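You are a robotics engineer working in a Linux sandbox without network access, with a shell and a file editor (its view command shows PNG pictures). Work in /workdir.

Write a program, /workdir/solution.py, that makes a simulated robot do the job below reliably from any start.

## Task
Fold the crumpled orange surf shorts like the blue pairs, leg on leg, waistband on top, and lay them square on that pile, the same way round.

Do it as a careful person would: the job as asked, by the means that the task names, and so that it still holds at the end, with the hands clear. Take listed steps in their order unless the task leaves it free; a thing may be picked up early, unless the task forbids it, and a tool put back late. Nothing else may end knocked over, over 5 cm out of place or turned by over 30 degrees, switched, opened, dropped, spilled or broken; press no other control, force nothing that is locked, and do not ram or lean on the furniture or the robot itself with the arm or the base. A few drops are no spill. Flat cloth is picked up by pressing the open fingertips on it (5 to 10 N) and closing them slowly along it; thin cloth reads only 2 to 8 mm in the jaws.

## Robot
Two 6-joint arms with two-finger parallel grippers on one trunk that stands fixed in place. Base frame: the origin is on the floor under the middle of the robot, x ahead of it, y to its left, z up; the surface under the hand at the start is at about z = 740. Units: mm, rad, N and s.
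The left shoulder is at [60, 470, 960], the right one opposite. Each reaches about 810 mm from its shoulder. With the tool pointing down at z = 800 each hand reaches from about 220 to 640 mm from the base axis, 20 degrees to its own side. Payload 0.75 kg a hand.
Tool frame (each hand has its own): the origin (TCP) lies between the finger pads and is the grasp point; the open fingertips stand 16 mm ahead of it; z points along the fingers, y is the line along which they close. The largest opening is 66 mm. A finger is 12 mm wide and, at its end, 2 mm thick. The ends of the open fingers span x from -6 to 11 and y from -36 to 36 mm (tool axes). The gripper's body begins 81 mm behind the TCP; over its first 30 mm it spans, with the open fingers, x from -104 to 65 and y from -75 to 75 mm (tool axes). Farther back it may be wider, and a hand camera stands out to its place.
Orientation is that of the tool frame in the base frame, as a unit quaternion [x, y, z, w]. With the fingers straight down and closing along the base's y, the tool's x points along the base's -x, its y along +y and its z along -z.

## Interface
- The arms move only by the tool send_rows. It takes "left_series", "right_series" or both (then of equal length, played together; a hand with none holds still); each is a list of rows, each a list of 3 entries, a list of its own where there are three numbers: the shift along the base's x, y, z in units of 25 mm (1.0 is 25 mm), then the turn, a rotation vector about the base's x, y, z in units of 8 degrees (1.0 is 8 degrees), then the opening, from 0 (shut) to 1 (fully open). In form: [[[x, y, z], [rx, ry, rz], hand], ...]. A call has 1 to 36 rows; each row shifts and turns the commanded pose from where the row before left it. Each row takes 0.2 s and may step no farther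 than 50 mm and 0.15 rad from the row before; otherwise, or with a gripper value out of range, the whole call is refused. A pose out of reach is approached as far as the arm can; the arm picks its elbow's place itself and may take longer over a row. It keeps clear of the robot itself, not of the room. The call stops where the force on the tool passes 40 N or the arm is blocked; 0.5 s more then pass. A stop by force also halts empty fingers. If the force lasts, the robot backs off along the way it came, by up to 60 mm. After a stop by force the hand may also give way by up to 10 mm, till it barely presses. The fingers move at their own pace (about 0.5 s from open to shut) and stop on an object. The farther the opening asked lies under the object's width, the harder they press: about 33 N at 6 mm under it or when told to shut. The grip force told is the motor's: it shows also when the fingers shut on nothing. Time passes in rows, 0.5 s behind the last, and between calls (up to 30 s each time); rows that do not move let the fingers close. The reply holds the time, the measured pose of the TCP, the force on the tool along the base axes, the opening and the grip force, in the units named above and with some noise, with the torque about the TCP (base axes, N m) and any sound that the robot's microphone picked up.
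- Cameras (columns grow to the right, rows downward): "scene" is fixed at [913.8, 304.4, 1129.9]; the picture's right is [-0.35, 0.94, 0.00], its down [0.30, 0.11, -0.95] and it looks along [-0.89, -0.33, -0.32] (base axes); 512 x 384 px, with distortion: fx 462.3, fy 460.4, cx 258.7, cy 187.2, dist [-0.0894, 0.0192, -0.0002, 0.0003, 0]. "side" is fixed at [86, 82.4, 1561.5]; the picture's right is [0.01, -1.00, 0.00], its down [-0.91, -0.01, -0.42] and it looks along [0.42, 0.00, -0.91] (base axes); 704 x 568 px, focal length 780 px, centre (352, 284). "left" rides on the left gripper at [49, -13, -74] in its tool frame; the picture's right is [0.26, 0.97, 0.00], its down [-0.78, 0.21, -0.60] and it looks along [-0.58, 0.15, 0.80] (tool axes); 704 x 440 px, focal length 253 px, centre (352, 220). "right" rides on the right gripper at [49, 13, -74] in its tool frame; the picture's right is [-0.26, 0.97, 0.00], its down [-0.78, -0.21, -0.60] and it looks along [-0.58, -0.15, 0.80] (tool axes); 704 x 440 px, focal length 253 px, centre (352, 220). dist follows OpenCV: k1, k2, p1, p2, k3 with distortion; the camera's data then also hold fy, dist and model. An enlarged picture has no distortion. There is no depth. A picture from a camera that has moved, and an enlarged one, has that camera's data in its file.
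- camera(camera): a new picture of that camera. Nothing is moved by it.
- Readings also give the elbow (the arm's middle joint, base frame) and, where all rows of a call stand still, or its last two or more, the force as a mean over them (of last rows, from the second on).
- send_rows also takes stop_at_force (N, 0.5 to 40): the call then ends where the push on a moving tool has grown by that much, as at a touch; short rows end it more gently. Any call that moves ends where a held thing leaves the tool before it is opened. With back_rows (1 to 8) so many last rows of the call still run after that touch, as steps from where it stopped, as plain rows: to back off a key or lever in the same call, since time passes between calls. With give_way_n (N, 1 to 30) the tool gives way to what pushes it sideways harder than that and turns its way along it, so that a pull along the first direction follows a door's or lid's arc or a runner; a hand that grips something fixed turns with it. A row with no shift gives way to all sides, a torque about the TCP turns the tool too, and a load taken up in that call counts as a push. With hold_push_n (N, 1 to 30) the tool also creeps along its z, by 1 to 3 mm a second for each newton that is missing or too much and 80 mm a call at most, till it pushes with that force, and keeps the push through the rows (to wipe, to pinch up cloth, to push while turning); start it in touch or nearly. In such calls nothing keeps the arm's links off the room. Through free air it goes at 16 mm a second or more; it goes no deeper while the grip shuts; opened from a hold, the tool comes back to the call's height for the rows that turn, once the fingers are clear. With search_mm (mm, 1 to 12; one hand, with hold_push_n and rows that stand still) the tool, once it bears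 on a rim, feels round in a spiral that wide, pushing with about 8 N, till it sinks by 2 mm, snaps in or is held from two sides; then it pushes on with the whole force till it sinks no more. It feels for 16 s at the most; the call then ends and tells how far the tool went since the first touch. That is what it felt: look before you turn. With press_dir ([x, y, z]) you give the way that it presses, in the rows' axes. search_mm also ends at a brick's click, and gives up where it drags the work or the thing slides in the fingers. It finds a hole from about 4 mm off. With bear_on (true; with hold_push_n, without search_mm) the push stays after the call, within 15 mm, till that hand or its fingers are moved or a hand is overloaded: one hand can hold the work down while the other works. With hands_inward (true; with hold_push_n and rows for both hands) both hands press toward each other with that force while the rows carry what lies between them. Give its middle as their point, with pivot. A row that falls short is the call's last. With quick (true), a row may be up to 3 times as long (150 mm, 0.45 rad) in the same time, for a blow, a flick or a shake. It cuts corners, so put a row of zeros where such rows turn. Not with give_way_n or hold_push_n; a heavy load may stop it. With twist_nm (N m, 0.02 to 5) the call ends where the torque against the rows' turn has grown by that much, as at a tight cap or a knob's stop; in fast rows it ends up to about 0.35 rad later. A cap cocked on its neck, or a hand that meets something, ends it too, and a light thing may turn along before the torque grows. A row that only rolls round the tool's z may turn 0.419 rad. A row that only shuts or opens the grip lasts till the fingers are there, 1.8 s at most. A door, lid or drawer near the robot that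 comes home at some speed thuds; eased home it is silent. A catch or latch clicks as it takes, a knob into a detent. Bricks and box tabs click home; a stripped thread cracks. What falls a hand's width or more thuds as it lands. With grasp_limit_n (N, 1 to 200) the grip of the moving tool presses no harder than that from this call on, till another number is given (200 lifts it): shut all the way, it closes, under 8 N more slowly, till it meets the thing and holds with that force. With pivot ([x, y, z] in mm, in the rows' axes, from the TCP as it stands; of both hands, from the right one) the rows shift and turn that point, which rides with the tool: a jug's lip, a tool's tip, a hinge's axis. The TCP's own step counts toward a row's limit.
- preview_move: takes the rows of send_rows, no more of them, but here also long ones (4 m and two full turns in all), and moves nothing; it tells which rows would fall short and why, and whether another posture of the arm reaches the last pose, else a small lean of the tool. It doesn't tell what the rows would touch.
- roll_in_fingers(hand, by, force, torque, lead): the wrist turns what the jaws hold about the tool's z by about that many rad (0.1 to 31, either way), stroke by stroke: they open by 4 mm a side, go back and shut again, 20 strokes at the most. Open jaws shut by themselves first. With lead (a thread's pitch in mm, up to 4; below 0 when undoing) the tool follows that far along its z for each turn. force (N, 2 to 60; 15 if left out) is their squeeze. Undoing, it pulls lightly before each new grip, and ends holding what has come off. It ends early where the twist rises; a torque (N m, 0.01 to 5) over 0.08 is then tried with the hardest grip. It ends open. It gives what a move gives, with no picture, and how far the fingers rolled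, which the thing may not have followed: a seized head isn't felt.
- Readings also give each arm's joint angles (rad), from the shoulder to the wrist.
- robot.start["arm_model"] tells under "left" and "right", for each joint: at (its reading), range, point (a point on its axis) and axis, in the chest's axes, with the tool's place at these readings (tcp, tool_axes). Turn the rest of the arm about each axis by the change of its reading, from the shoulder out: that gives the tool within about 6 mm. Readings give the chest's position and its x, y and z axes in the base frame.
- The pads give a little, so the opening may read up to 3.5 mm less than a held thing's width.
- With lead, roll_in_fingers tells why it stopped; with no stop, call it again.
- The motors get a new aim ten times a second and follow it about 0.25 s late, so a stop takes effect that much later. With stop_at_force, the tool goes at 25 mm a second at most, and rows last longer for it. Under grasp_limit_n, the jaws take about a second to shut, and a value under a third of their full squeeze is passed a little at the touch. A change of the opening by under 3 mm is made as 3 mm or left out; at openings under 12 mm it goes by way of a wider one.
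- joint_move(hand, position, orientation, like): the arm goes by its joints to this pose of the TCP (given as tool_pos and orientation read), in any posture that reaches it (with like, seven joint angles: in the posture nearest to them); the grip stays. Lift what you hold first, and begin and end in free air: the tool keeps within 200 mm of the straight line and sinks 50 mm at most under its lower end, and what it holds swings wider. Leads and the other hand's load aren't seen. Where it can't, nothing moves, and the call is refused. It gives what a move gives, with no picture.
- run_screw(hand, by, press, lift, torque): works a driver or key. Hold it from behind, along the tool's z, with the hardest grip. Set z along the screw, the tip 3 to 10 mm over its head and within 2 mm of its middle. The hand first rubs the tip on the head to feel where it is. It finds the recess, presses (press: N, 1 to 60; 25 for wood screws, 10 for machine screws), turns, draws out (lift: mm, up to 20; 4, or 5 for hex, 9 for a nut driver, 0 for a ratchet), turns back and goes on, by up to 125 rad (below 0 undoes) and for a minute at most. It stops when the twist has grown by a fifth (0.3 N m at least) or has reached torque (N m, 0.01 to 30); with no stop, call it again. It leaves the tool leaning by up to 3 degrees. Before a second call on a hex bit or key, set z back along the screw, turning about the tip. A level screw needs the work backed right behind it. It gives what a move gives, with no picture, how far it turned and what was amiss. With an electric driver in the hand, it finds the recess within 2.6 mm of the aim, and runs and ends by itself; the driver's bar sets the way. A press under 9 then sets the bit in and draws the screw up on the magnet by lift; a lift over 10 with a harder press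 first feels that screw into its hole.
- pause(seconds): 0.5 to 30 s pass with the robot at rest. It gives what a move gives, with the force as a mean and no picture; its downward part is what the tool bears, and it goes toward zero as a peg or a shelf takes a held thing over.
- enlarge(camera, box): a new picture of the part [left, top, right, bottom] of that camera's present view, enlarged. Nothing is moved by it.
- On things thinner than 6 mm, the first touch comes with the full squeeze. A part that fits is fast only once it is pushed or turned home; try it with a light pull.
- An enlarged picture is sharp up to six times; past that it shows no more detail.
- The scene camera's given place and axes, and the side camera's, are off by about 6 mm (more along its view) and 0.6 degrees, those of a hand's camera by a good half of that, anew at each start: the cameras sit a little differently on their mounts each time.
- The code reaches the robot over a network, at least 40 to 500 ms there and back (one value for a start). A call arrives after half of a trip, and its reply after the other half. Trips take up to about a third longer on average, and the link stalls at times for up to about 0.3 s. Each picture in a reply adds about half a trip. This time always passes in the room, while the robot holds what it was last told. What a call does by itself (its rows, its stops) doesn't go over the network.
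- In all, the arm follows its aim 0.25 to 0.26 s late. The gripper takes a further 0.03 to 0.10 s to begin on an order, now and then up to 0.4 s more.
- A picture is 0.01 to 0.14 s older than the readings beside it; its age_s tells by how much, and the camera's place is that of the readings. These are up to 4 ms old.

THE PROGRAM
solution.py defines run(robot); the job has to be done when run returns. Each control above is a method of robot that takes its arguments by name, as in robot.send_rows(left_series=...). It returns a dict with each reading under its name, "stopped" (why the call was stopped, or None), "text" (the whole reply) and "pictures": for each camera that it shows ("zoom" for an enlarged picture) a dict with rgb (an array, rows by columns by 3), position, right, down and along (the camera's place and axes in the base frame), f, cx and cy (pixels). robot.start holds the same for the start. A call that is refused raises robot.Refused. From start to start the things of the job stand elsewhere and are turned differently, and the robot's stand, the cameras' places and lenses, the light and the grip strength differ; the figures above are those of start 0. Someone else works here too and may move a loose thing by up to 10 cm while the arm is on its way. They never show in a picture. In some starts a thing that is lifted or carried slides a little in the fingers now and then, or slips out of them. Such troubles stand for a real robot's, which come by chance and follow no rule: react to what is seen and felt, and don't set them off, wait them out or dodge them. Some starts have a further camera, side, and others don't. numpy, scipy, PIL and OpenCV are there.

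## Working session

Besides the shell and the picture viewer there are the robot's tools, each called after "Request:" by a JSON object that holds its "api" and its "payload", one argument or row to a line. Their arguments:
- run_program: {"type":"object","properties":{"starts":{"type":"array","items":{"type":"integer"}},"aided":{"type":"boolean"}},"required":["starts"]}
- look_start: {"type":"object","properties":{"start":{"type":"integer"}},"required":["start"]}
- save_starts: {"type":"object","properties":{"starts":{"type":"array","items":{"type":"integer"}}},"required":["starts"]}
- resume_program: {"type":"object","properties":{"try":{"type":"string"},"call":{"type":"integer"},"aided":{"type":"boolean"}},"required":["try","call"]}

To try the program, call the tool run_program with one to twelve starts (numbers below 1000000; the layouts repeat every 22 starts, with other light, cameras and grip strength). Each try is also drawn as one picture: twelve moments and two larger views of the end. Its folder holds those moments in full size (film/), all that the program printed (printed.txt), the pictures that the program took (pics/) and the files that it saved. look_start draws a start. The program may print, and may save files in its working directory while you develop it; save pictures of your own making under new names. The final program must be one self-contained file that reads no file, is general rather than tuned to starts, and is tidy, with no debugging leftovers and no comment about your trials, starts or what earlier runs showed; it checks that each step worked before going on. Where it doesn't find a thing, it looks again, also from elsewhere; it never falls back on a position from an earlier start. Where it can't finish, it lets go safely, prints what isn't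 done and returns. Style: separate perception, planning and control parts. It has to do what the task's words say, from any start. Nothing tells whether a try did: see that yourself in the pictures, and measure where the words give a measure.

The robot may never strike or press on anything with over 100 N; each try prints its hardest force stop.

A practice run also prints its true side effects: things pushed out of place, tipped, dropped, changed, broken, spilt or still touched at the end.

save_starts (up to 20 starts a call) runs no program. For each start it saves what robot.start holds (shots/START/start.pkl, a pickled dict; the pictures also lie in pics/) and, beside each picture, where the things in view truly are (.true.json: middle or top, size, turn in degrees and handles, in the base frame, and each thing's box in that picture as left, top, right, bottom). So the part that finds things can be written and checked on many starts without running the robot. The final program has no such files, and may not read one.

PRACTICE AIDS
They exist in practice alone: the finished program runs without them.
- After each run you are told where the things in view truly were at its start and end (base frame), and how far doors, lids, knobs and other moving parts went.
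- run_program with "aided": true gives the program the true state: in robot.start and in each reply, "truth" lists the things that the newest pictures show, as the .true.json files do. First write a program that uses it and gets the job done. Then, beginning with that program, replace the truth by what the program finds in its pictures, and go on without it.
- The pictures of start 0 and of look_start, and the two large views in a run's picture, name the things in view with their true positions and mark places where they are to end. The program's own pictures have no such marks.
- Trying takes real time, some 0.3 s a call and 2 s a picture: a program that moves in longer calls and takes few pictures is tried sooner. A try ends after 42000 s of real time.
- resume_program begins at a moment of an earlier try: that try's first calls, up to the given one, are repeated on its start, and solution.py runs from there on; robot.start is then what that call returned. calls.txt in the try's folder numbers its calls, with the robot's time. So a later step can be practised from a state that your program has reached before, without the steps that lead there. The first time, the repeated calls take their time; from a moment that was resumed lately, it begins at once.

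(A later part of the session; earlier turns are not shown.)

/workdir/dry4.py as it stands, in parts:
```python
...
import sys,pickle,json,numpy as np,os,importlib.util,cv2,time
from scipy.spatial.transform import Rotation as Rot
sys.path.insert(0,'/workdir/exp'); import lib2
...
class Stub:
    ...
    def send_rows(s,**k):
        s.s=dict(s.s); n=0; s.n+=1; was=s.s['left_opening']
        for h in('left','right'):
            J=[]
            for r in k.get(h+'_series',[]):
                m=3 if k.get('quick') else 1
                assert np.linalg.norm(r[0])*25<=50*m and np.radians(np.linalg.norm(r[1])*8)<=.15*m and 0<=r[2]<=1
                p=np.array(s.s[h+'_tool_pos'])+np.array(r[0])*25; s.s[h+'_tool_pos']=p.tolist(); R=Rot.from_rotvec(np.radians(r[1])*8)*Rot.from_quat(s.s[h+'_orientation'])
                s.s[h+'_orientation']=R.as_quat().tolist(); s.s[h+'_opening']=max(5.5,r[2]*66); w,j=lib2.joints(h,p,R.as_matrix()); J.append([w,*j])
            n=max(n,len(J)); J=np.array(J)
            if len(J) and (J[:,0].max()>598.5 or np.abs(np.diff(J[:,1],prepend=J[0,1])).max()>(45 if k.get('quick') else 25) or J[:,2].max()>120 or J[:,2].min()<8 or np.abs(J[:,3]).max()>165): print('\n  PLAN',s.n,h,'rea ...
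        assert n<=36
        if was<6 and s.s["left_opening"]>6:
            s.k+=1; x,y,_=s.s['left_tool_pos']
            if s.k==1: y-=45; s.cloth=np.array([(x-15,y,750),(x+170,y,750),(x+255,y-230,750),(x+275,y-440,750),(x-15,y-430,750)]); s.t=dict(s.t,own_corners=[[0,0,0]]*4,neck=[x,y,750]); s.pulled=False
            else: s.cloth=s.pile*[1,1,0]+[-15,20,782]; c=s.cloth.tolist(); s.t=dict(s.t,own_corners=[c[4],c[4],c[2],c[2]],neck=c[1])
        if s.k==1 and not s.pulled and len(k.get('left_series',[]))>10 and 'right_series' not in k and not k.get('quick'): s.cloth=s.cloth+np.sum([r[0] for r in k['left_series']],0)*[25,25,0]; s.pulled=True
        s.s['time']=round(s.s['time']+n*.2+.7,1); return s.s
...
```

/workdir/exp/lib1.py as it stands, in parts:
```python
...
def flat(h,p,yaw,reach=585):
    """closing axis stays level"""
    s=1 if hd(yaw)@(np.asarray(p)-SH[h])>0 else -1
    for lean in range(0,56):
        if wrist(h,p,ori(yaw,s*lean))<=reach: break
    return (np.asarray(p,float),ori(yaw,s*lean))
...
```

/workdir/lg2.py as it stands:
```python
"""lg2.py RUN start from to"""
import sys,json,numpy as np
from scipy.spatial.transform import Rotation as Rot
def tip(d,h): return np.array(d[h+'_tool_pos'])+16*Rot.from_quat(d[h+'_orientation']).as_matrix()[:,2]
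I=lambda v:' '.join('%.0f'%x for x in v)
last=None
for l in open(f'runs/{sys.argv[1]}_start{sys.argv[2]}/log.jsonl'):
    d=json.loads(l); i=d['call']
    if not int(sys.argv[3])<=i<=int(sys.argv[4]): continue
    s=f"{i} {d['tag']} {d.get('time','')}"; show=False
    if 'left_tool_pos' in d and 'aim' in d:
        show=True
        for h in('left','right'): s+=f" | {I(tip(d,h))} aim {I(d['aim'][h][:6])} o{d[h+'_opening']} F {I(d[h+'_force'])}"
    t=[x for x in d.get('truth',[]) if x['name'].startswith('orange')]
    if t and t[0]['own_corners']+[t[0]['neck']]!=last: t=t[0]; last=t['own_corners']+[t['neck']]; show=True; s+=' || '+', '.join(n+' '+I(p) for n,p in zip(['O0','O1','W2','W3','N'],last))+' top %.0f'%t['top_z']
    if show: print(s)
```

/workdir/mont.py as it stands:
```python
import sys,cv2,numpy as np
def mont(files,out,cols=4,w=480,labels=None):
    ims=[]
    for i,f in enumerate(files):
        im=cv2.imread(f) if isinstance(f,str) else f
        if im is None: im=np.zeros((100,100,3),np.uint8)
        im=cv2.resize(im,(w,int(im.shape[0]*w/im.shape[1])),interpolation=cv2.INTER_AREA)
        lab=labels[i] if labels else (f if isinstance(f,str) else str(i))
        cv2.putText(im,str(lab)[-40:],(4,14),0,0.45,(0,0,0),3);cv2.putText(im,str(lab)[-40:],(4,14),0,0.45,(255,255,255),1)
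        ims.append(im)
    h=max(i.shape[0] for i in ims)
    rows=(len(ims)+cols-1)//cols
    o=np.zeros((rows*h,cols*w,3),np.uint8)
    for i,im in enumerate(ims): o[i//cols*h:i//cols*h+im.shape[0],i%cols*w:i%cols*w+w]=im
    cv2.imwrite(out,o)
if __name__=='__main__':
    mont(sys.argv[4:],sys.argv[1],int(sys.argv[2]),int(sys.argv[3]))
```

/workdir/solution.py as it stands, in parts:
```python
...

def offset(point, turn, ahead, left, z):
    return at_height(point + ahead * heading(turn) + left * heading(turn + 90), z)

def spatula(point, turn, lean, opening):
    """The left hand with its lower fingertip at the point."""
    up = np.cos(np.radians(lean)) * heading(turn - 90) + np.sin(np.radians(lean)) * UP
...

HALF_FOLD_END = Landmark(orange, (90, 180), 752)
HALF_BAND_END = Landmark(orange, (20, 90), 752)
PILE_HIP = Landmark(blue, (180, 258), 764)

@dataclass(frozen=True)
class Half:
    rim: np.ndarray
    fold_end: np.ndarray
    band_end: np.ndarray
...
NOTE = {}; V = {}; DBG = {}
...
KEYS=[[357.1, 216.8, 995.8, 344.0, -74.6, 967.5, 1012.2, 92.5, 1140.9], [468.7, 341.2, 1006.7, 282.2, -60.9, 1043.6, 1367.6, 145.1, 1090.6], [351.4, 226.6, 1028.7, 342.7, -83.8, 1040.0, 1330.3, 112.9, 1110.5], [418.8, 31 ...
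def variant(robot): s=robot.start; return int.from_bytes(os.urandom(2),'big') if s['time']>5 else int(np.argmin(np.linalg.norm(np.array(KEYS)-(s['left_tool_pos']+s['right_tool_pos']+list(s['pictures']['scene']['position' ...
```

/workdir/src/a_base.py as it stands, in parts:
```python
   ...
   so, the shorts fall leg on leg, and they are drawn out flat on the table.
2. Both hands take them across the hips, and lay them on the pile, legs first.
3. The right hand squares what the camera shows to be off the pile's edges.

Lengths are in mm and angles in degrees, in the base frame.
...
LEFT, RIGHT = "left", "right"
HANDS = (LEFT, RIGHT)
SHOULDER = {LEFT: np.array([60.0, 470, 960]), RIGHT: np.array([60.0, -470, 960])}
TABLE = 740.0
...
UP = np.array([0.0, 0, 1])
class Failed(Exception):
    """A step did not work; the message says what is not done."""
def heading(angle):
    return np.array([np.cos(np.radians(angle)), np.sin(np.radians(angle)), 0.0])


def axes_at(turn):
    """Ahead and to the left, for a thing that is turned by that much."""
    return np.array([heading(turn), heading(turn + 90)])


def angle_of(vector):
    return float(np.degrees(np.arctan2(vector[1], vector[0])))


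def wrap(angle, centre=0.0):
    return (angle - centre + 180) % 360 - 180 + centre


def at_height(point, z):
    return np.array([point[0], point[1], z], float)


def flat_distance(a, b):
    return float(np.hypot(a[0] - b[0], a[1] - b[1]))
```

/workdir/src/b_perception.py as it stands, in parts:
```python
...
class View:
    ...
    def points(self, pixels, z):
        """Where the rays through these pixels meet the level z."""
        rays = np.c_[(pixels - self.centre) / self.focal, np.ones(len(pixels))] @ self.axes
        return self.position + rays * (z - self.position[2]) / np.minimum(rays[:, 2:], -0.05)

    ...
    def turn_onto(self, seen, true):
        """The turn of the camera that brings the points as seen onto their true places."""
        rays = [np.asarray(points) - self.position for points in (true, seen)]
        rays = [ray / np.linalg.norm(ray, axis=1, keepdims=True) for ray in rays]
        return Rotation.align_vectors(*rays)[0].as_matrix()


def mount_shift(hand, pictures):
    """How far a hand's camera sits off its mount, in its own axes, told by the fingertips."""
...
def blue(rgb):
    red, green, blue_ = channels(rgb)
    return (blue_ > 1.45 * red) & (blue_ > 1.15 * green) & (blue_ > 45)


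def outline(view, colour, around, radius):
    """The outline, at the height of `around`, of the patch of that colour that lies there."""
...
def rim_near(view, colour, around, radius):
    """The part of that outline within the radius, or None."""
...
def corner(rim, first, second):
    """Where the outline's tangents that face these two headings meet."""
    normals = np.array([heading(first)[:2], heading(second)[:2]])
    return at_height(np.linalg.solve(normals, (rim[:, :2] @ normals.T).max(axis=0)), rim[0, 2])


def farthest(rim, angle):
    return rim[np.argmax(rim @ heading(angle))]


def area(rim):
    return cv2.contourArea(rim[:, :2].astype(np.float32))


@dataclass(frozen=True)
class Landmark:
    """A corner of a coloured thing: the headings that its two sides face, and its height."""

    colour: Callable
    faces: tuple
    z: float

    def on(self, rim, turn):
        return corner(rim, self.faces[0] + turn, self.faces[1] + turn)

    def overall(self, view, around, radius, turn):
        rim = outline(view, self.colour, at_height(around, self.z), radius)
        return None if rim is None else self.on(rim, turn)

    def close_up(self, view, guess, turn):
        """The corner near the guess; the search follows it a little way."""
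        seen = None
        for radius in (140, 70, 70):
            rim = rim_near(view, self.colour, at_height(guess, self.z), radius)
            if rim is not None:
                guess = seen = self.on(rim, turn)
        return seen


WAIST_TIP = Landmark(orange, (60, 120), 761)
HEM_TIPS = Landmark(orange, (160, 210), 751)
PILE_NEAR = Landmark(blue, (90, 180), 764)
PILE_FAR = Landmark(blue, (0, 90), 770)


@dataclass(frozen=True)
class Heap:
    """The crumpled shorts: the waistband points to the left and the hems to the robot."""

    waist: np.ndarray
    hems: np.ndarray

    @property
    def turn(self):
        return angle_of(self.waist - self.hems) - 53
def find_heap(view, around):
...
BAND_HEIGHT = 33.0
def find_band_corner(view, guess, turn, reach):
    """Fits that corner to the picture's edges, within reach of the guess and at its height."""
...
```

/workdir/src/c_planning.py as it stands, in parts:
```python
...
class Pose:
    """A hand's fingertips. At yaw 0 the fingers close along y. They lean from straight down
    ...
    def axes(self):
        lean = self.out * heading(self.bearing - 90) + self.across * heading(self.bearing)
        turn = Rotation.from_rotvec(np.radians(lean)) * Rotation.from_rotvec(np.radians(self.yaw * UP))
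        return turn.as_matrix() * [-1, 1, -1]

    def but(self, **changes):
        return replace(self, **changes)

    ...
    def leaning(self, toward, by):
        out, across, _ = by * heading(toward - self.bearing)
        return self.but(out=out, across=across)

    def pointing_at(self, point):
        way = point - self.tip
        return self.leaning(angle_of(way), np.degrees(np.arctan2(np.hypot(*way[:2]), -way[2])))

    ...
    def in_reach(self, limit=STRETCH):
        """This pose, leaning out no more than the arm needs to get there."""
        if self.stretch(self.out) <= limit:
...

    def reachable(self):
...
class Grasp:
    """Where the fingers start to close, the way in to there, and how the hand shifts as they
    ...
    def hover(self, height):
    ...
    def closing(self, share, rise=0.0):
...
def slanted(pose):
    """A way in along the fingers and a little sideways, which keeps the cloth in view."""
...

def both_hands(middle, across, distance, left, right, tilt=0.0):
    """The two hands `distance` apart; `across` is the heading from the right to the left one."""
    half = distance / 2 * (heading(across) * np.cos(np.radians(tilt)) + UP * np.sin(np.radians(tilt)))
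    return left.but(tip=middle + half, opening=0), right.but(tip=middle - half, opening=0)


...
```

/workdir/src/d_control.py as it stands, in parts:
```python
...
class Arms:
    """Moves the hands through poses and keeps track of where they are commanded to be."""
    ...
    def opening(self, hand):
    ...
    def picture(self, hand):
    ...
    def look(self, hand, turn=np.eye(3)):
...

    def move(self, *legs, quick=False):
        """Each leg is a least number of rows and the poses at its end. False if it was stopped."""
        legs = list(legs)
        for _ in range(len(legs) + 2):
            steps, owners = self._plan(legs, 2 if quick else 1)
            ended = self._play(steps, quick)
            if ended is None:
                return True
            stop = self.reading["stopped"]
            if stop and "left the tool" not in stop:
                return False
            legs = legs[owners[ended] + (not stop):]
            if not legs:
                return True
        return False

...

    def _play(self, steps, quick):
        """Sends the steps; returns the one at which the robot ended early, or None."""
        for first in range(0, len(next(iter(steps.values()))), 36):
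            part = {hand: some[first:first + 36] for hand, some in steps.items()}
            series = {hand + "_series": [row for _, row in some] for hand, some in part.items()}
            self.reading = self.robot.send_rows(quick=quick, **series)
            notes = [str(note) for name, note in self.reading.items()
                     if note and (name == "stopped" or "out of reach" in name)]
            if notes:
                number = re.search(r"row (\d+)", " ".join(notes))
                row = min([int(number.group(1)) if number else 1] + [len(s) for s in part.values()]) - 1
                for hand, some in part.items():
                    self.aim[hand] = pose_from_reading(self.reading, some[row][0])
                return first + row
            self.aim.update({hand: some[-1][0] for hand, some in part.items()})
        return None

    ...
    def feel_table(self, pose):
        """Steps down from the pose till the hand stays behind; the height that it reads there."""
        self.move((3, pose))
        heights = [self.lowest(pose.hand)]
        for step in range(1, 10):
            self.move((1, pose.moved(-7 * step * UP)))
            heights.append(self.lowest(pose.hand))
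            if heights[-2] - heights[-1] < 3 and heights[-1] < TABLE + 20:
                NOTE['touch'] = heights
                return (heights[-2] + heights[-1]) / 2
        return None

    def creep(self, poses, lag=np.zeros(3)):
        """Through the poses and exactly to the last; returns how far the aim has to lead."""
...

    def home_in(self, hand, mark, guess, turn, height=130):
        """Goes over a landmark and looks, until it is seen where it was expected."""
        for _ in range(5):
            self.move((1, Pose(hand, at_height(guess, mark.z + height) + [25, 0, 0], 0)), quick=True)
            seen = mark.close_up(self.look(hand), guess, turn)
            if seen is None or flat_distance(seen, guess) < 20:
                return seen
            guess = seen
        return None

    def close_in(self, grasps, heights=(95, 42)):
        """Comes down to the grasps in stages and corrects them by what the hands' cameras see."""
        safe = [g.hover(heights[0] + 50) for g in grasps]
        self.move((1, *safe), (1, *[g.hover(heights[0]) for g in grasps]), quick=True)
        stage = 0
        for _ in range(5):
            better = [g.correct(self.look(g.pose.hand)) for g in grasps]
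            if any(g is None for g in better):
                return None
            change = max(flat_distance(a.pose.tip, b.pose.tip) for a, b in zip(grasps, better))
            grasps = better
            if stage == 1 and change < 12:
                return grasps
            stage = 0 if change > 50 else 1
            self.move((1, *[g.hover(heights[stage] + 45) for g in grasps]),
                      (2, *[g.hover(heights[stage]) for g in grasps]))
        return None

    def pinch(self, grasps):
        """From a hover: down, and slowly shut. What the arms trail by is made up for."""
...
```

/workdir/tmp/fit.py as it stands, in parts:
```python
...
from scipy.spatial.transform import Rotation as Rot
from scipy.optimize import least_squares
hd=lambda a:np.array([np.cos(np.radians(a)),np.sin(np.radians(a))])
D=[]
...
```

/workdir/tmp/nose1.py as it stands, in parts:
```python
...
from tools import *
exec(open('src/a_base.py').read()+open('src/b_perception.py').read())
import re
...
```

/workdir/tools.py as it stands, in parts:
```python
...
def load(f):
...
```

```bash
cd /workdir; python lg2.py 034 11 22 50 | cut -c1-250 | grep -v '^[0-9]* cam' | tail -22; python - <<'E'
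from tools import *
ims=[];labs=[]
for s in (11,0,7,9,15,4):
    R=f'runs/034_start{s}'; F=[f for f in sorted(glob.glob(R+'/pics/*right.png')) if (lambda p:p[1]>-60 and p[2]<950 and p[0]<400)(json.load(open(f[:-4]+'.json'))['position'])]
    ims.append(cv2.imread(F[-1])); labs.append(f'{s} {F[-1][-13:]}')
mont(ims,'tmp/a1.png',3,520,labs)
E
```

```text
22 move 16.9 | 508 222 890 aim 515 217 891 0 0 0 o66.1 F -6 4 -1 | 329 -616 1005 aim 330 -620 1000 0 0 0 o66.1 F -2 2 -1 || O0 505 19 741, O1 520 143 741, W2 514 85 753, W3 556 48 741, N 516 198 773 top 825
24 move 17.9 | 525 213 888 aim 532 213 891 0 0 0 o66.1 F -8 5 -0 | 329 -616 1005 aim 330 -620 1000 0 0 0 o66.1 F -2 1 -1
26 move 20.6 | 526 213 889 aim 532 213 891 0 0 0 o66.1 F -7 2 -1 | 339 57 829 aim 340 63 828 -2 6 -9 o66.1 F -4 -9 -1
28 move 22.0 | 526 213 889 aim 532 213 891 0 0 0 o66.1 F -6 3 -1 | 328 66 776 aim 329 70 775 -2 6 -13 o66.1 F -3 -6 1
30 move 23.6 | 518 217 861 aim 519 216 862 -19 9 -54 o66.1 F -2 0 1 | 328 65 775 aim 329 70 775 -2 6 -13 o66.1 F -2 -8 1
31 move 24.8 | 514 208 808 aim 515 204 809 -19 10 -54 o66.1 F -1 -0 1 | 328 65 775 aim 329 70 775 -2 6 -13 o66.1 F -2 -7 1
33 move 26.2 | 514 214 782 aim 521 216 784 -19 9 -54 o66.1 F -5 2 3 | 328 65 775 aim 329 70 775 -2 6 -13 o66.1 F -2 -7 1
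34 move 27.0 | 513 215 775 aim 521 216 777 -19 9 -54 o66.1 F -7 0 3 | 328 65 775 aim 329 70 775 -2 6 -13 o66.1 F -2 -8 1
35 move 27.8 | 513 215 769 aim 521 216 770 -19 9 -54 o66.1 F -6 2 2 | 328 65 775 aim 329 70 775 -2 6 -13 o66.1 F -2 -6 1
36 move 28.6 | 513 216 766 aim 521 216 763 -19 9 -54 o65.0 F -9 2 8 | 328 65 775 aim 329 70 775 -2 6 -13 o66.1 F -3 -6 1
37 move 29.7 | 514 215 767 aim 520 215 778 -19 9 -54 o65.7 F 7 -1 -3 | 328 65 775 aim 329 70 775 -2 6 -13 o66.1 F -2 -5 1
38 move 30.7 | 516 213 776 aim 525 208 792 -19 10 -54 o66.1 F -0 0 -4 | 328 65 775 aim 329 70 775 -2 6 -13 o66.1 F -2 -5 1
39 move 31.7 | 517 204 785 aim 526 199 803 -19 10 -54 o66.1 F -1 -1 -2 | 328 66 775 aim 329 70 775 -2 6 -13 o66.1 F -1 -4 1
40 move 32.7 | 516 198 792 aim 523 193 810 -19 11 -54 o66.1 F 2 0 -3 | 328 66 775 aim 329 70 775 -2 6 -13 o66.1 F -3 -5 1
42 move 33.9 | 516 191 796 aim 521 186 810 -19 12 -54 o66.1 F 5 -1 -3 | 328 66 774 aim 329 70 775 -2 6 -13 o66.1 F -2 -5 1
43 move 34.9 | 513 191 792 aim 518 186 805 -19 12 -54 o66.1 F 7 -1 -3 | 328 66 774 aim 329 70 775 -2 6 -13 o66.1 F -1 -4 1
44 move 36.3 | 506 168 793 aim 510 163 806 -19 14 -53 o66.1 F 8 -2 -3 | 328 66 774 aim 329 70 775 -2 6 -13 o66.1 F -1 -4 1 || O0 505 19 741, O1 520 143 741, W2 514 85 753, W3 556 48 741, N 514 190 773 top 826
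46 move 38.3 | 509 179 790 aim 516 181 792 -19 12 -54 o3.8 F -5 0 3 | 327 66 774 aim 329 70 775 -2 6 -13 o66.1 F -1 -4 1 || O0 505 19 741, O1 520 143 741, W2 514 86 753, W3 556 47 741, N 511 185 796 top 816
47 move 41.7 | 509 180 790 aim 516 181 792 -19 12 -54 o3.8 F -5 1 2 | 323 70 741 aim 327 73 738 -2 5 -11 o1.5 F 2 5 7 || O0 505 19 741, O1 520 143 741, W2 514 86 753, W3 556 47 742, N 511 186 796 top 816
48 move 43.1 | 509 180 864 aim 516 181 882 -19 12 -54 o3.8 F -0 -1 -2 | 322 67 826 aim 327 73 848 -2 6 -11 o1.5 F 0 1 -3 || O0 491 34 741, O1 520 144 741, W2 512 89 759, W3 576 85 750, N 512 187 869 top 872
49 move 50.0 | 311 73 763 aim 310 70 760 -45 38 -24 o3.4 F 3 -1 1 | 308 -354 789 aim 310 -352 785 85 0 0 o1.5 F 5 2 -3 || O0 543 -361 778, O1 548 -170 741, W2 446 -33 750, W3 462 98 772, N 313 75 772 top 805
50 move 51.7 | 307 131 837 aim 310 130 840 -45 38 -24 o23.6 F 3 -2 -2 | 305 -355 875 aim 310 -352 875 85 0 0 o39.5 F 0 -2 -3 || O0 543 -360 779, O1 548 -170 741, W2 446 -33 750, W3 463 99 768, N 307 88 770 top 804
```

View /workdir/tmp/a1.png

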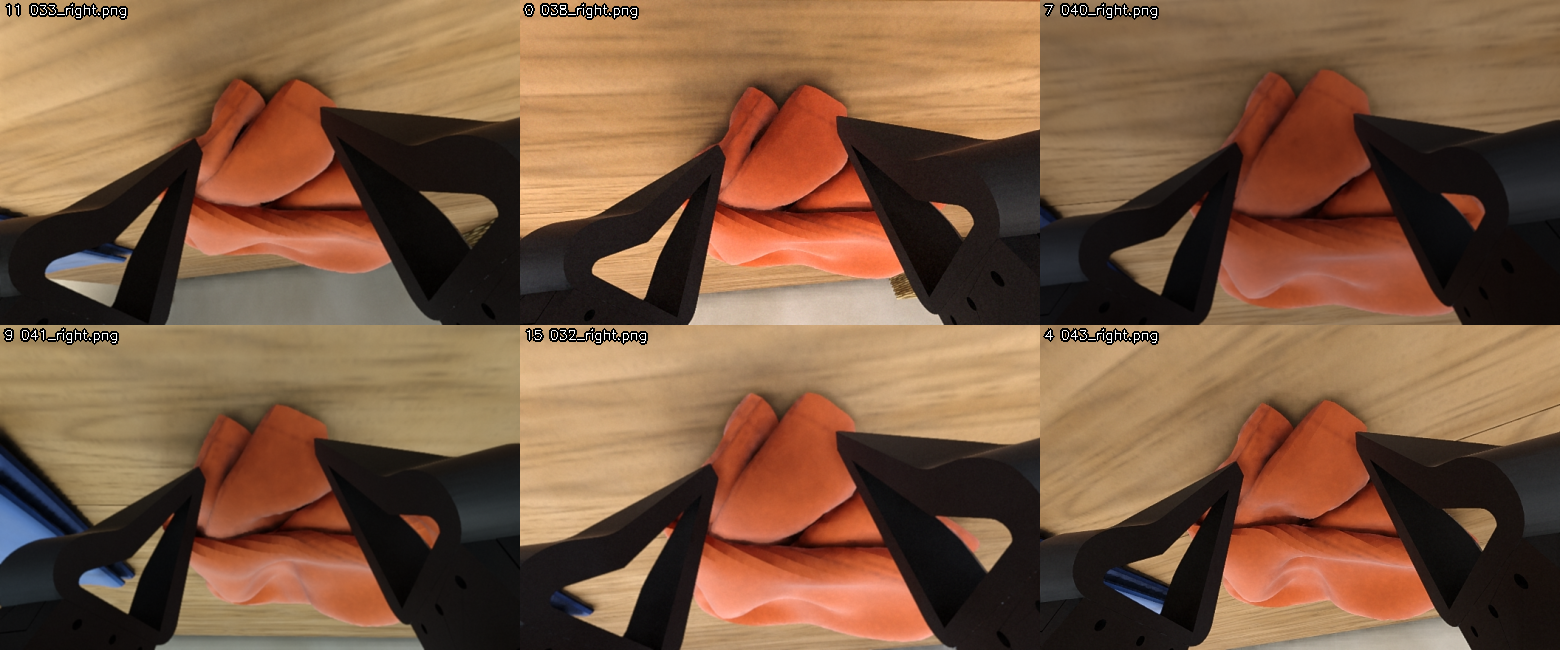

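```bash
cd /workdir; cp -r src src_old; python - <<'E'
import re
a=open('src/a_base.py').read()
a=a.replace('''2. Both hands take them across the hips, and lay them on the pile, legs first.
3. The right hand squares what the camera shows to be off the pile's edges.
''','''2. One hand holds them down while the other wipes the legs smooth.
3. Both hands take them across the hips and lay them down legs first, aslant on the pile.
4. The right hand tows them square onto the pile, while the left hand's camera watches.
''')
a=a.replace("from scipy.spatial.transform","from scipy.optimize import least_squares\nfrom scipy.spatial.transform")
a=a.replace('''def flat_distance(a, b):''','''def offset(point, turn, ahead, left, z):
    return at_height(point + ahead * heading(turn) + left * heading(turn + 90), z)


def flat_distance(a, b):''')
open('src/a_base.py','w').write(a)

b=open('src/b_perception.py').read()
b=b.replace('''    def overall(self, view, around, radius, turn):
        rim = outline(view, self.colour, at_height(around, self.z), radius)
        return None if rim is None else self.on(rim, turn)
''','''    def overall(self, view, around, turn):
        """The corner of the whole patch that lies around there."""
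        rim = outline(view, self.colour, at_height(around, self.z), 220)
        return None if rim is None else self.on(rim, turn)
''')
b=b.replace('''PILE_NEAR = Landmark(blue, (90, 180), 764)
PILE_FAR = Landmark(blue, (0, 90), 770)
''','''FOLD_END = Landmark(orange, (90, 180), 752)
BAND_END = Landmark(orange, (20, 90), 755)
HEM_END = Landmark(orange, (5, -85), 750)
PILE_NEAR = Landmark(blue, (90, 180), 764)
PILE_FAR = Landmark(blue, (0, 90), 770)
PILE_HIP = Landmark(blue, (180, 258), 764)
PACKET_END = Landmark(orange, (15, 90), 786)
''')
b=b[:b.index('@dataclass(frozen=True)\nclass Pile')]+'''@dataclass(frozen=True)
class Half:
    """The shorts leg on leg, waistband to the left, the fold toward the robot: the waistband's
    ends at the fold and away from it, and the outer corner of the hems."""

    fold_end: np.ndarray
    band_end: np.ndarray
    hem_end: np.ndarray

    @classmethod
    def expected_at(cls, fold_end):
        return cls(fold_end, fold_end + [185, 0, 0], fold_end + [290, -455, 0])

    @property
    def turn(self):
        return angle_of(self.hem_end - self.fold_end) + 57.5

    @property
    def side(self):
        return flat_distance(self.band_end, self.hem_end)

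    @property
    def in_shape(self):
        return (140 < flat_distance(self.fold_end, self.band_end) < 225 and 380 < self.side < 540
                and 470 < flat_distance(self.fold_end, self.hem_end) < 620)

    def place(self, down, out, z):
        """The point that far down from the waistband and that far out from the fold."""
        return offset(self.fold_end, self.turn, out, -down, z)

    def moved(self, shift):
        return Half(self.fold_end + shift, self.band_end + shift, self.hem_end + shift)


def edge_point(view, guess, facing):
    """Where the cloth's edge crosses the line that runs through the guess along that heading."""
    rim = rim_near(view, orange, guess, 75)
    if rim is None:
        return None
    rim = rim[np.abs((rim - guess) @ heading(facing + 90)) < 10]
    return guess + ((rim - guess) @ heading(facing)).max() * heading(facing) if len(rim) else None


@dataclass(frozen=True)
class Pile:
    """The pile by the ends of its left edge, the leg-on-leg fold, and its near right corner."""

    near: np.ndarray
    far: np.ndarray
    hip: np.ndarray

    @property
    def turn(self):
        return angle_of(self.far - self.near)

    def place(self, along, across, z):
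        """The point that far along the left edge and that far to the right of it."""
        return offset(self.near, self.turn, along, -across, z)

    def measure(self, points):
        return (points - self.near) @ axes_at(self.turn).T * [1, -1]

    def moved(self, shift):
        return Pile(self.near + shift, self.far + shift, self.hip + shift)


def find_pile(view, around):
    marks = (PILE_NEAR, PILE_FAR, PILE_HIP)
    rims = [outline(view, blue, at_height(around, mark.z), 220) for mark in marks]
    if any(rim is None for rim in rims) or area(rims[0]) < 35e3:
        return None
    turn = 0.0
    for _ in range(4):
        pile = Pile(*[mark.on(rim, turn) for mark, rim in zip(marks, rims)])
        turn = pile.turn
    return pile


def find_packet_end(view, guess, turn, pile):
    """The far left corner of the folded shorts; it hangs lower where it is off the pile."""
    for radius in (110, 70):
        z = np.interp(pile.measure(guess)[1], [-60, -35, 0], [762, 778, 790])
        rim = rim_near(view, orange, at_height(guess, z), radius)
        if rim is None:
            return None
        guess = PACKET_END.on(rim[np.linalg.norm(rim - farthest(rim, turn + 50), axis=1) < 55], turn)
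    return guess


def overhang(view, pile):
    """How far the folded shorts reach out over each edge of the pile, or None."""
    low, high = (outline(view, orange, pile.place(130, 140, z), 100) for z in (787, 805))
    if low is None or high is None:
        return None
    along, across = pile.measure(low).T
    return {"near": -along.min(), "far": pile.measure(high)[:, 0].max() - PILE_SIZE[0],
            "left": -across.min(), "right": across.max() - PILE_SIZE[1]}
'''
b=b.replace('''@dataclass(frozen=True)
class Pile:''','''PILE_SIZE = (278.0, 317.0)


@dataclass(frozen=True)
class Pile:''')
open('src/b_perception.py','w').write(b)

c=open('src/c_planning.py').read()
c=c[:c.index('def both_hands')]+'''# Where the hands look from: the first pose, and others for a second look.
TABLE_VIEWS = [Pose(LEFT, np.array(tip, float), yaw).pointing_at(np.array(spot, float))
               for tip, yaw, spot in (((250, 400, 1200), -25, (290, 60, 760)),
                                      ((280, 300, 1220), 0, (340, 200, 760)),
                                      ((280, 200, 1200), -25, (330, -100, 760)))]
PILE_PLACES = [np.array([295.0, y, 764]) for y in (-220, -100, -340)]
ASIDE = {LEFT: Pose(LEFT, np.array([330.0, 400, 960]), 0),
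         RIGHT: Pose(RIGHT, np.array([330.0, -620, 1000]), 0)}


def pile_view(near):
    """From high up, for a pile with that near left corner."""
    tip = offset(near, 0, -95, -158, 1200)
    return Pose(RIGHT, tip, 15).pointing_at(offset(near, 0, 25, -118, 760))


def watch_pose(pile):
    """The camera looks along the pile's left edge, so that heights hardly shift what it sees."""
    return Pose(LEFT, pile.place(-40, -50, 1080), 45, 54, 26)


def plan_draw_nearer(heap):
    """Where to press on the heap and how to shift it for the right hand; None if it reaches."""
    if flat_distance(heap.hems, SHOULDER[RIGHT]) < 622:
        return None
    x = np.clip(heap.hems[0], 300, 325)
    y = SHOULDER[RIGHT][1] + np.sqrt(560 ** 2 - (x - SHOULDER[RIGHT][0]) ** 2)
    press = Pose(LEFT, offset(heap.hems, heap.turn, 132, 14, 737), 90)
    return press, np.array([x, y, heap.hems[2]]) - heap.hems


def spatula(corner_, turn, depth, z, opening=1.0):
    """The left hand, tipped over, with its lower fingertip that deep under the band's corner."""
    lean = np.radians(55)
    to_middle = 33 * opening * (np.cos(lean) * heading(turn - 90) + np.sin(lean) * UP)
    tip = offset(corner_, turn, 5, -depth, z) + to_middle
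    return Pose(LEFT, tip, turn, opening=opening).leaning(turn - 90, 55)


def hems_grasp(tips, turn, z):
    """Both inner hems between the fingers. Where the hand has to lean over to get there, its
    lower finger rakes them toward the other one."""
    pose = Pose(RIGHT, offset(tips, turn, 25, 2, z), turn + 15)
    level, rake = pose.level(), np.zeros(3)
    if np.hypot(level.out, level.across) <= 26 and abs(level.yaw - pose.yaw) < 1:
        pose = level
    else:
        pose = pose.in_reach()
        slope = abs(pose.axes[2, 1])
        rake = 14 * min(1, slope / 0.3) * heading(turn + 105) - 31 * slope * UP
        pose = pose.but(out=pose.moved(rake).in_reach().out).moved((33 * slope + 1) * UP)

    def correct(view):
        seen = HEM_TIPS.close_up(view, tips, turn)
        return None if seen is None else hems_grasp(seen, turn, z)

    return Grasp(pose, slanted(pose), rake, correct)


# Leg on leg, the shorts lie this far from the pile's left edge (measured at the waistband):
# clear of it, or where the right hand could not reach their hip so, with the hems on the pile.
GAP_CLEAR, GAP_ON_PILE, GAP_FOR_HIP = 480.0, 335.0, 385.0
HALF_SPAN = 422.0  # between the hands at the waistband and at the hems


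def lies_clear(pile):
    return pile.near[1] + GAP_CLEAR + 0.9 * (pile.near[0] - 297) < 258


def plan_leg_on_leg(pile):
    """Up till the shorts hang free, out, and down toward the robot, which draws them flat."""
    middle = pile.near[1] + (GAP_CLEAR if lies_clear(pile) else GAP_ON_PILE) - 229

    def hands(out, z, yaw, span=HALF_SPAN):
        x = min(pile.near[0] + 15 + out, 705)
        left = Pose(LEFT, np.array([x, middle + span / 2, z]), yaw, opening=0).leaning(-90, 45)
        return left, Pose(RIGHT, np.array([x, middle - span / 2, z + 25]), 85, opening=0)

    return [(1, *hands(250, 1150, -90, HALF_SPAN - 22)), (3, *hands(385, 1085, -90)),
            (3, *hands(350, 1000, -90)), (8, *hands(85, 815, -70)), (4, *hands(0, 760, -45))]


def plan_wipe(half, pile):
    """Where the left hand holds the shorts down, and where the right one's stroke starts and
    ends. The stroke stays on one side of the pile's edge."""
    step = half.place(0, 190, 0)[1] - pile.place(190, 0, 0)[1]
    course, down, length, z = half.turn - 60, 360, 85, 730
    if step < 435:
        down, z = max(down, step + 38), z + 32
    else:
        length = min(length, (step - 25 - down) / np.cos(np.radians(30)))
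    start = Pose(RIGHT, half.place(down, 195, z), course + 180).level()
    pin = Pose(LEFT, half.place(150, 95, 722), 90).level()
    return pin, start, start.moved(length * heading(course)).level()


FOLD_AT = 265.0  # the fold across the hips: how far down from the waistband,
HIP_AT = 288.0  # and how far from the band's outer end the right hand takes it
HIP_INSET = 46.0


def fold_grasp(edge):
    """The leg-on-leg fold at that point, one finger on the table beside it."""
    pose = Pose(LEFT, offset(edge, 0, 12, 0, 731), 90, opening=0.7).level()

    def correct(view):
        seen = edge_point(view, edge, 180)
        return None if seen is None else fold_grasp(seen)

    return Grasp(pose, slanted(pose), 10 * heading(pose.yaw - 90), correct)


def hip_grasp(edge, band_end, z):
    """Both legs just inside the side seam, which runs through about that point."""
    def along_seam(point):
        short = HIP_AT - flat_distance(point - [HIP_INSET, 0, 0], band_end)
        return point + short * heading(-78)

    edge = along_seam(along_seam(edge))
    pose = Pose(RIGHT, offset(edge, 0, -HIP_INSET, 0, z), 0).level()

    def correct(view):
        seen = edge_point(view, edge, 0)
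        return None if seen is None else hip_grasp(seen, band_end, z)

    return Grasp(pose, pose.axes[:, 2] - 0.3 * UP, correct=correct)


SLANT = 42.0  # the left arm reaches the pile's near corner only, so the shorts land turned


def hands_across(fold, span, turn, low):
    """The hands that carry the fold across the hips; the right one is lower by `low`."""
    while not Pose(LEFT, fold, 0).reachable():
        fold = fold + [0, 2, 0]
    hip = offset(fold, turn, 25 - low, -span, fold[2] - low)
    return (Pose(LEFT, fold, turn, opening=0),
            Pose(RIGHT, hip, turn - 90, opening=0).leaning(turn, 25 - low))


def plan_hang(fold, span, pile):
    top = np.array([pile.near[0] + 45, fold[1] + 40, 1065])
    return [(3, *hands_across(offset(fold, 0, 10, 15, 900), span, 90, 25)),
            (5, *hands_across(top, span, 90, 25))]


def plan_lay(span, pile):
    """The legs touch down first; drawn toward the robot, the waistband comes to lie on them."""
    turn = pile.turn + SLANT
    return [(rows, *hands_across(pile.place(66, -8, z) + back * heading(turn), span, turn, low))
            for rows, back, z, low in ((10, 255, 1075, 25), (3, 245, 985, 25), (6, 120, 900, 15),
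                                       (4, 45, 850, 5), (3, 0, 822, 0))]


# The folded shorts follow the corner that they are towed by as a trailer follows its hitch.
TRAILER_LENGTH = 236.0
TRAILER_SKEW = 10.5  # from the direction of their far left corner to that of the axle
GRIP_ALONG = 30.0  # from their near edge to the grip,
END_ALONG = 243.0  # and from the grip to their far edge
MARGIN = 5.0  # they are a little narrower than the pile
TOW_HEIGHT = 805.0


@dataclass(frozen=True)
class Packet:
    """The folded shorts in tow: the grip, how far it is from their left edge, and their turn."""

    grip: np.ndarray
    width: float
    turn: float

    @property
    def diagonal(self):
        return np.degrees(np.arctan2(self.width, END_ALONG))

    @property
    def end(self):
        return offset(self.grip, self.turn, END_ALONG, self.width, PACKET_END.z)

    def bend(self, goal):
        """The angle between a tow toward the goal and a straight one."""
        return wrap(self.turn + self.diagonal + TRAILER_SKEW - angle_of(self.grip - goal))

    def towed(self, goal):
        bend = self.bend(goal)
        decay = np.exp(-flat_distance(self.grip, goal) / TRAILER_LENGTH)
        left = 2 * np.degrees(np.arctan(np.tan(np.radians(bend / 2)) * decay))
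        return Packet(goal, self.width, self.turn + left - bend)

    def with_end(self, end, pile):
        """Turned to where its far left corner was seen. Across the pile the camera measures
        better than along it, so that alone counts once the shorts are nearly square."""
        across = pile.measure(self.grip)[1] - pile.measure(end)[1]
        by_side = np.degrees(np.arcsin(np.clip(across / np.hypot(self.width, END_ALONG), -1, 1)))
        by_both = angle_of(end - self.grip) - pile.turn
        share = np.clip((65 - max(by_side, by_both)) / 10, 0, 1)
        return replace(self, turn=pile.turn + share * by_side + (1 - share) * by_both - self.diagonal)

    def hand(self, pile, lead):
        lean = np.clip((pile.measure(self.grip)[0] - 60) / 6, 0, 30)
        return Pose(RIGHT, self.grip + lead, self.turn - 90, opening=0).leaning(self.turn, lean).in_reach()


def plan_tow(packet, pile):
    """Three way points that bring the packet square onto the pile, and never push it."""
    goal = offset(pile.hip, pile.turn, GRIP_ALONG, 280 - MARGIN - packet.width, TOW_HEIGHT)

    def way_points(values):
        return [at_height(point, TOW_HEIGHT) for point in values.reshape(3, 2)]

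    def costs(values):
        state, terms = packet, []
        for point in way_points(values):
            step = point - state.grip
            pushing = max(0, abs(state.bend(point)) - 88) * min(1, np.linalg.norm(step) / 10)
            terms += [pushing / 3, *step[:2] / 70]
            state = state.towed(point)
        miss = pile.measure(state.grip) - pile.measure(goal)
        return terms + [miss[0] / 3, miss[1] / 6, (pile.measure(state.end)[1] - MARGIN) / 5]

    straight = np.linspace(packet.grip, goal, 4)[1:, :2].ravel()
    return way_points(least_squares(costs, straight, diff_step=1e-3).x)


def along_path(points, length):
    """Points about 20 mm apart on the first so many millimetres of that path."""
    marks = np.cumsum([0] + [flat_distance(a, b) for a, b in zip(points, points[1:])])
    stops = np.linspace(0, length, int(length / 20) + 2)[1:]
    return np.array([np.interp(stops, marks, values) for values in np.transpose(points)]).T


def path_length(points):
    return sum(flat_distance(a, b) for a, b in zip(points, points[1:]))
'''
open('src/c_planning.py','w').write(c)

d=open('src/d_control.py').read()
d=d.replace("                NOTE['touch'] = heights\n","")
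d=d.replace("def move(self, *legs, quick=False):","def move(self, *legs, quick=False, **options):").replace("ended = self._play(steps, quick)","ended = self._play(steps, quick=quick, **options)").replace("def _play(self, steps, quick):","def _play(self, steps, **options):").replace("send_rows(quick=quick, **series)","send_rows(**series, **options)")
i,j=d.index("    def home_in"),d.index("    def close_in")
d=d[:i]+'''    def home_in(self, hand, mark, guess, turn, height=130, yaw=0):
        """Goes over a landmark and looks, until it is seen where it was expected. If it is not
        there, the hand looks from higher up."""
        def look_from(above):
            tip = offset(guess, yaw, 25, 0, mark.z + above)
            self.move((1, Pose(hand, tip, yaw)), quick=True)
            return self.look(hand)

        for _ in range(5):
            seen = mark.close_up(look_from(height), guess, turn)
            if seen is not None and flat_distance(seen, guess) < 20:
                return seen
            guess = mark.overall(look_from(330), guess, turn) if seen is None else seen
            if guess is None:
                break
        return None

'''+d[j:]
d+='''
    def draw(self, press, shift):
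        """Presses the open fingertips on the cloth and slides it over the table."""
        start, end = press.level(), press.moved(shift).level()
        self.move((1, start.moved(120 * UP)), quick=True)
        self.move((2, start.moved(50 * UP)), (4, start), (int(np.linalg.norm(shift) / 18) + 1, end),
                  (1, end.moved(4 * UP)), (3, end.moved(90 * UP)))

    def wipe(self, pin, start, end):
        """One hand holds the cloth down while the other strokes it."""
        onward = heading(angle_of(end.tip - start.tip))
        self.move((1, pin.moved(120 * UP), start.moved(110 * UP)), quick=True)
        self.move((2, pin.moved(50 * UP), start.moved(55 * UP)), (3, pin, start), (7, end),
                  (1, end.moved(8 * onward + 12 * UP)),
                  (2, pin.moved(12 * UP), end.moved(15 * onward + 70 * UP)), (2, pin.moved(90 * UP)))

    def holds(self, hand, least=1.2):
        return self.aim[hand].opening < 0.1 and self.opening(hand) > least

    def let_go(self, height=TABLE + 25):
        """Lowers what the hands hold to that height, opens them and takes them clear."""
        held = [pose for hand, pose in self.aim.items() if self.holds(hand)]
        low = [pose.but(tip=at_height(pose.tip, min(pose.tip[2], height))) for pose in held]
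        if low:
            self.move((4, *low), (3, *[pose.but(opening=0.7) for pose in low]))
        clear = [pose.but(tip=at_height(pose.tip, max(pose.tip[2], height + 100)), opening=1)
                 for pose in self.aim.values()]
        self.move((3, *clear))
'''
open('src/d_control.py','w').write(d)
E
cat > src/e_job.py <<'E'


# ------------------------------------------------------------------------------- the job


def need(found, what):
    if found is None:
        raise Failed(what)
    return found


class Job:
    """The steps in their order, and what is known of the pile and of the cameras."""

    def __init__(self, robot):
        self.arms = Arms(robot)
        self.start_pictures = robot.start["pictures"]
        self.pile = None
        self.camera_turn = {}

    def do(self):
        self.survey()
        self.take_heap()
        half = self.lay_leg_on_leg()
        span = self.take_across(half)
        packet = self.lay_on_pile(span)
        self.tow(packet)
        self.check()

    def survey(self):
        """Finds the pile; its corners also tell how the cameras are turned at their far views."""
        arms = self.arms
        arms.move((1, TABLE_VIEWS[0], pile_view(PILE_PLACES[0])), quick=True)
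        for hand in HANDS:
            arms.mount[hand] = mount_shift(hand, [arms.picture(hand), self.start_pictures[hand]])
        for place in PILE_PLACES:
            arms.move((1, pile_view(place)), quick=True)
            rough = find_pile(arms.look(RIGHT), place + [139, -158, 0])
            if rough is not None:
                break
        rough = need(rough, "the blue pile was not found")
        self.pile = pile = Pile(self.pile_corner(PILE_NEAR, rough.near),
                                self.pile_corner(PILE_FAR, rough.far),
                                self.pile_corner(PILE_HIP, rough.hip, yaw=-90))
        arms.table_edge = pile.near[0] - 60
        for poses in ([pile_view(pile.near)], [watch_pose(pile), ASIDE[RIGHT]]):
            arms.move((1, *poses), quick=True)
            view = arms.look(poses[0].hand)
            seen = need(find_pile(view, pile.place(139, 120, 0)), "the blue pile was lost from view")
            self.camera_turn[poses[0].hand] = view.turn_onto([seen.near, seen.far], [pile.near, pile.far])

    def pile_corner(self, mark, guess, yaw=0, heights=(130, 55)):
        for height in heights:
            guess = need(self.arms.home_in(RIGHT, mark, guess, 0, height, yaw),
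                         "a corner of the blue pile was not found")
        return guess

    def locate_heap(self):
        """The crumpled shorts, drawn to where both hands reach them."""
        arms = self.arms
        for attempt in range(6):
            arms.move((1, TABLE_VIEWS[attempt // 2]), quick=True)
            rough = find_heap(arms.look(LEFT), np.array([450.0, 110, 0]))
            hems = None if rough is None else arms.home_in(LEFT, HEM_TIPS, rough.hems, rough.turn)
            if hems is None:
                continue
            waist = arms.home_in(LEFT, WAIST_TIP, rough.waist + hems - rough.hems, rough.turn)
            if waist is None or not 200 < flat_distance(waist, hems) < 285:
                continue
            heap = Heap(waist, hems)
            nearer = plan_draw_nearer(heap)
            if nearer is None:
                return heap
            arms.draw(*nearer)
        raise Failed("the orange shorts were not found within reach")

    def take_heap(self):
        """The left hand gets the middle of the waistband and the right one both inner hems."""
        arms = self.arms
        for _ in range(3):
            heap = self.locate_heap()
            grasps = arms.close_in([hems_grasp(heap.hems, heap.turn, 733)])
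            if grasps and self.take_waist(heap) and self.take_hems(heap, grasps):
                return
            arms.let_go(TABLE + 45)
            arms.move((1, ASIDE[RIGHT]), quick=True)
        raise Failed("the waistband and the hems could not be grasped")

    def take_waist(self, heap):
        """Slides a finger under the corner where the waistband is doubled over, and shuts."""
        arms, turn = self.arms, heap.turn
        corner_ = offset(heap.waist, turn, 3, -19, TABLE + BAND_HEIGHT)

        def at(depth, z, opening=1.0):
            return spatula(corner_, turn, depth, z, opening)

        def seen_in(view, z, reach):
            seen = find_band_corner(view, at_height(corner_, z), turn, reach)
            return at_height(corner_, z) if seen is None else seen

        arms.move((1, at(-45, 835)), quick=True)
        arms.move((3, at(-32, 782)))
        view = arms.look(LEFT)
        corner_ = find_band_corner(view, corner_, turn, 35)
        table = None if corner_ is None else arms.feel_table(at(-32, 757))
        if table is None:
            return False
        corner_, z = seen_in(view, table + BAND_HEIGHT, 25), table + 24.5
        lead = arms.creep([at(-30, z - 14), at(-24, z - 7), at(-18, z - 3), at(-12, z)])
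        corner_ = seen_in(arms.look(LEFT), corner_[2], 15)
        lead = arms.creep([at(-6, z)], lead)
        for depth in (19, 28):
            way = [(2, at(depth / 2, z)), (2, at(depth, z + 1)), (1, at(depth, z + 1)),
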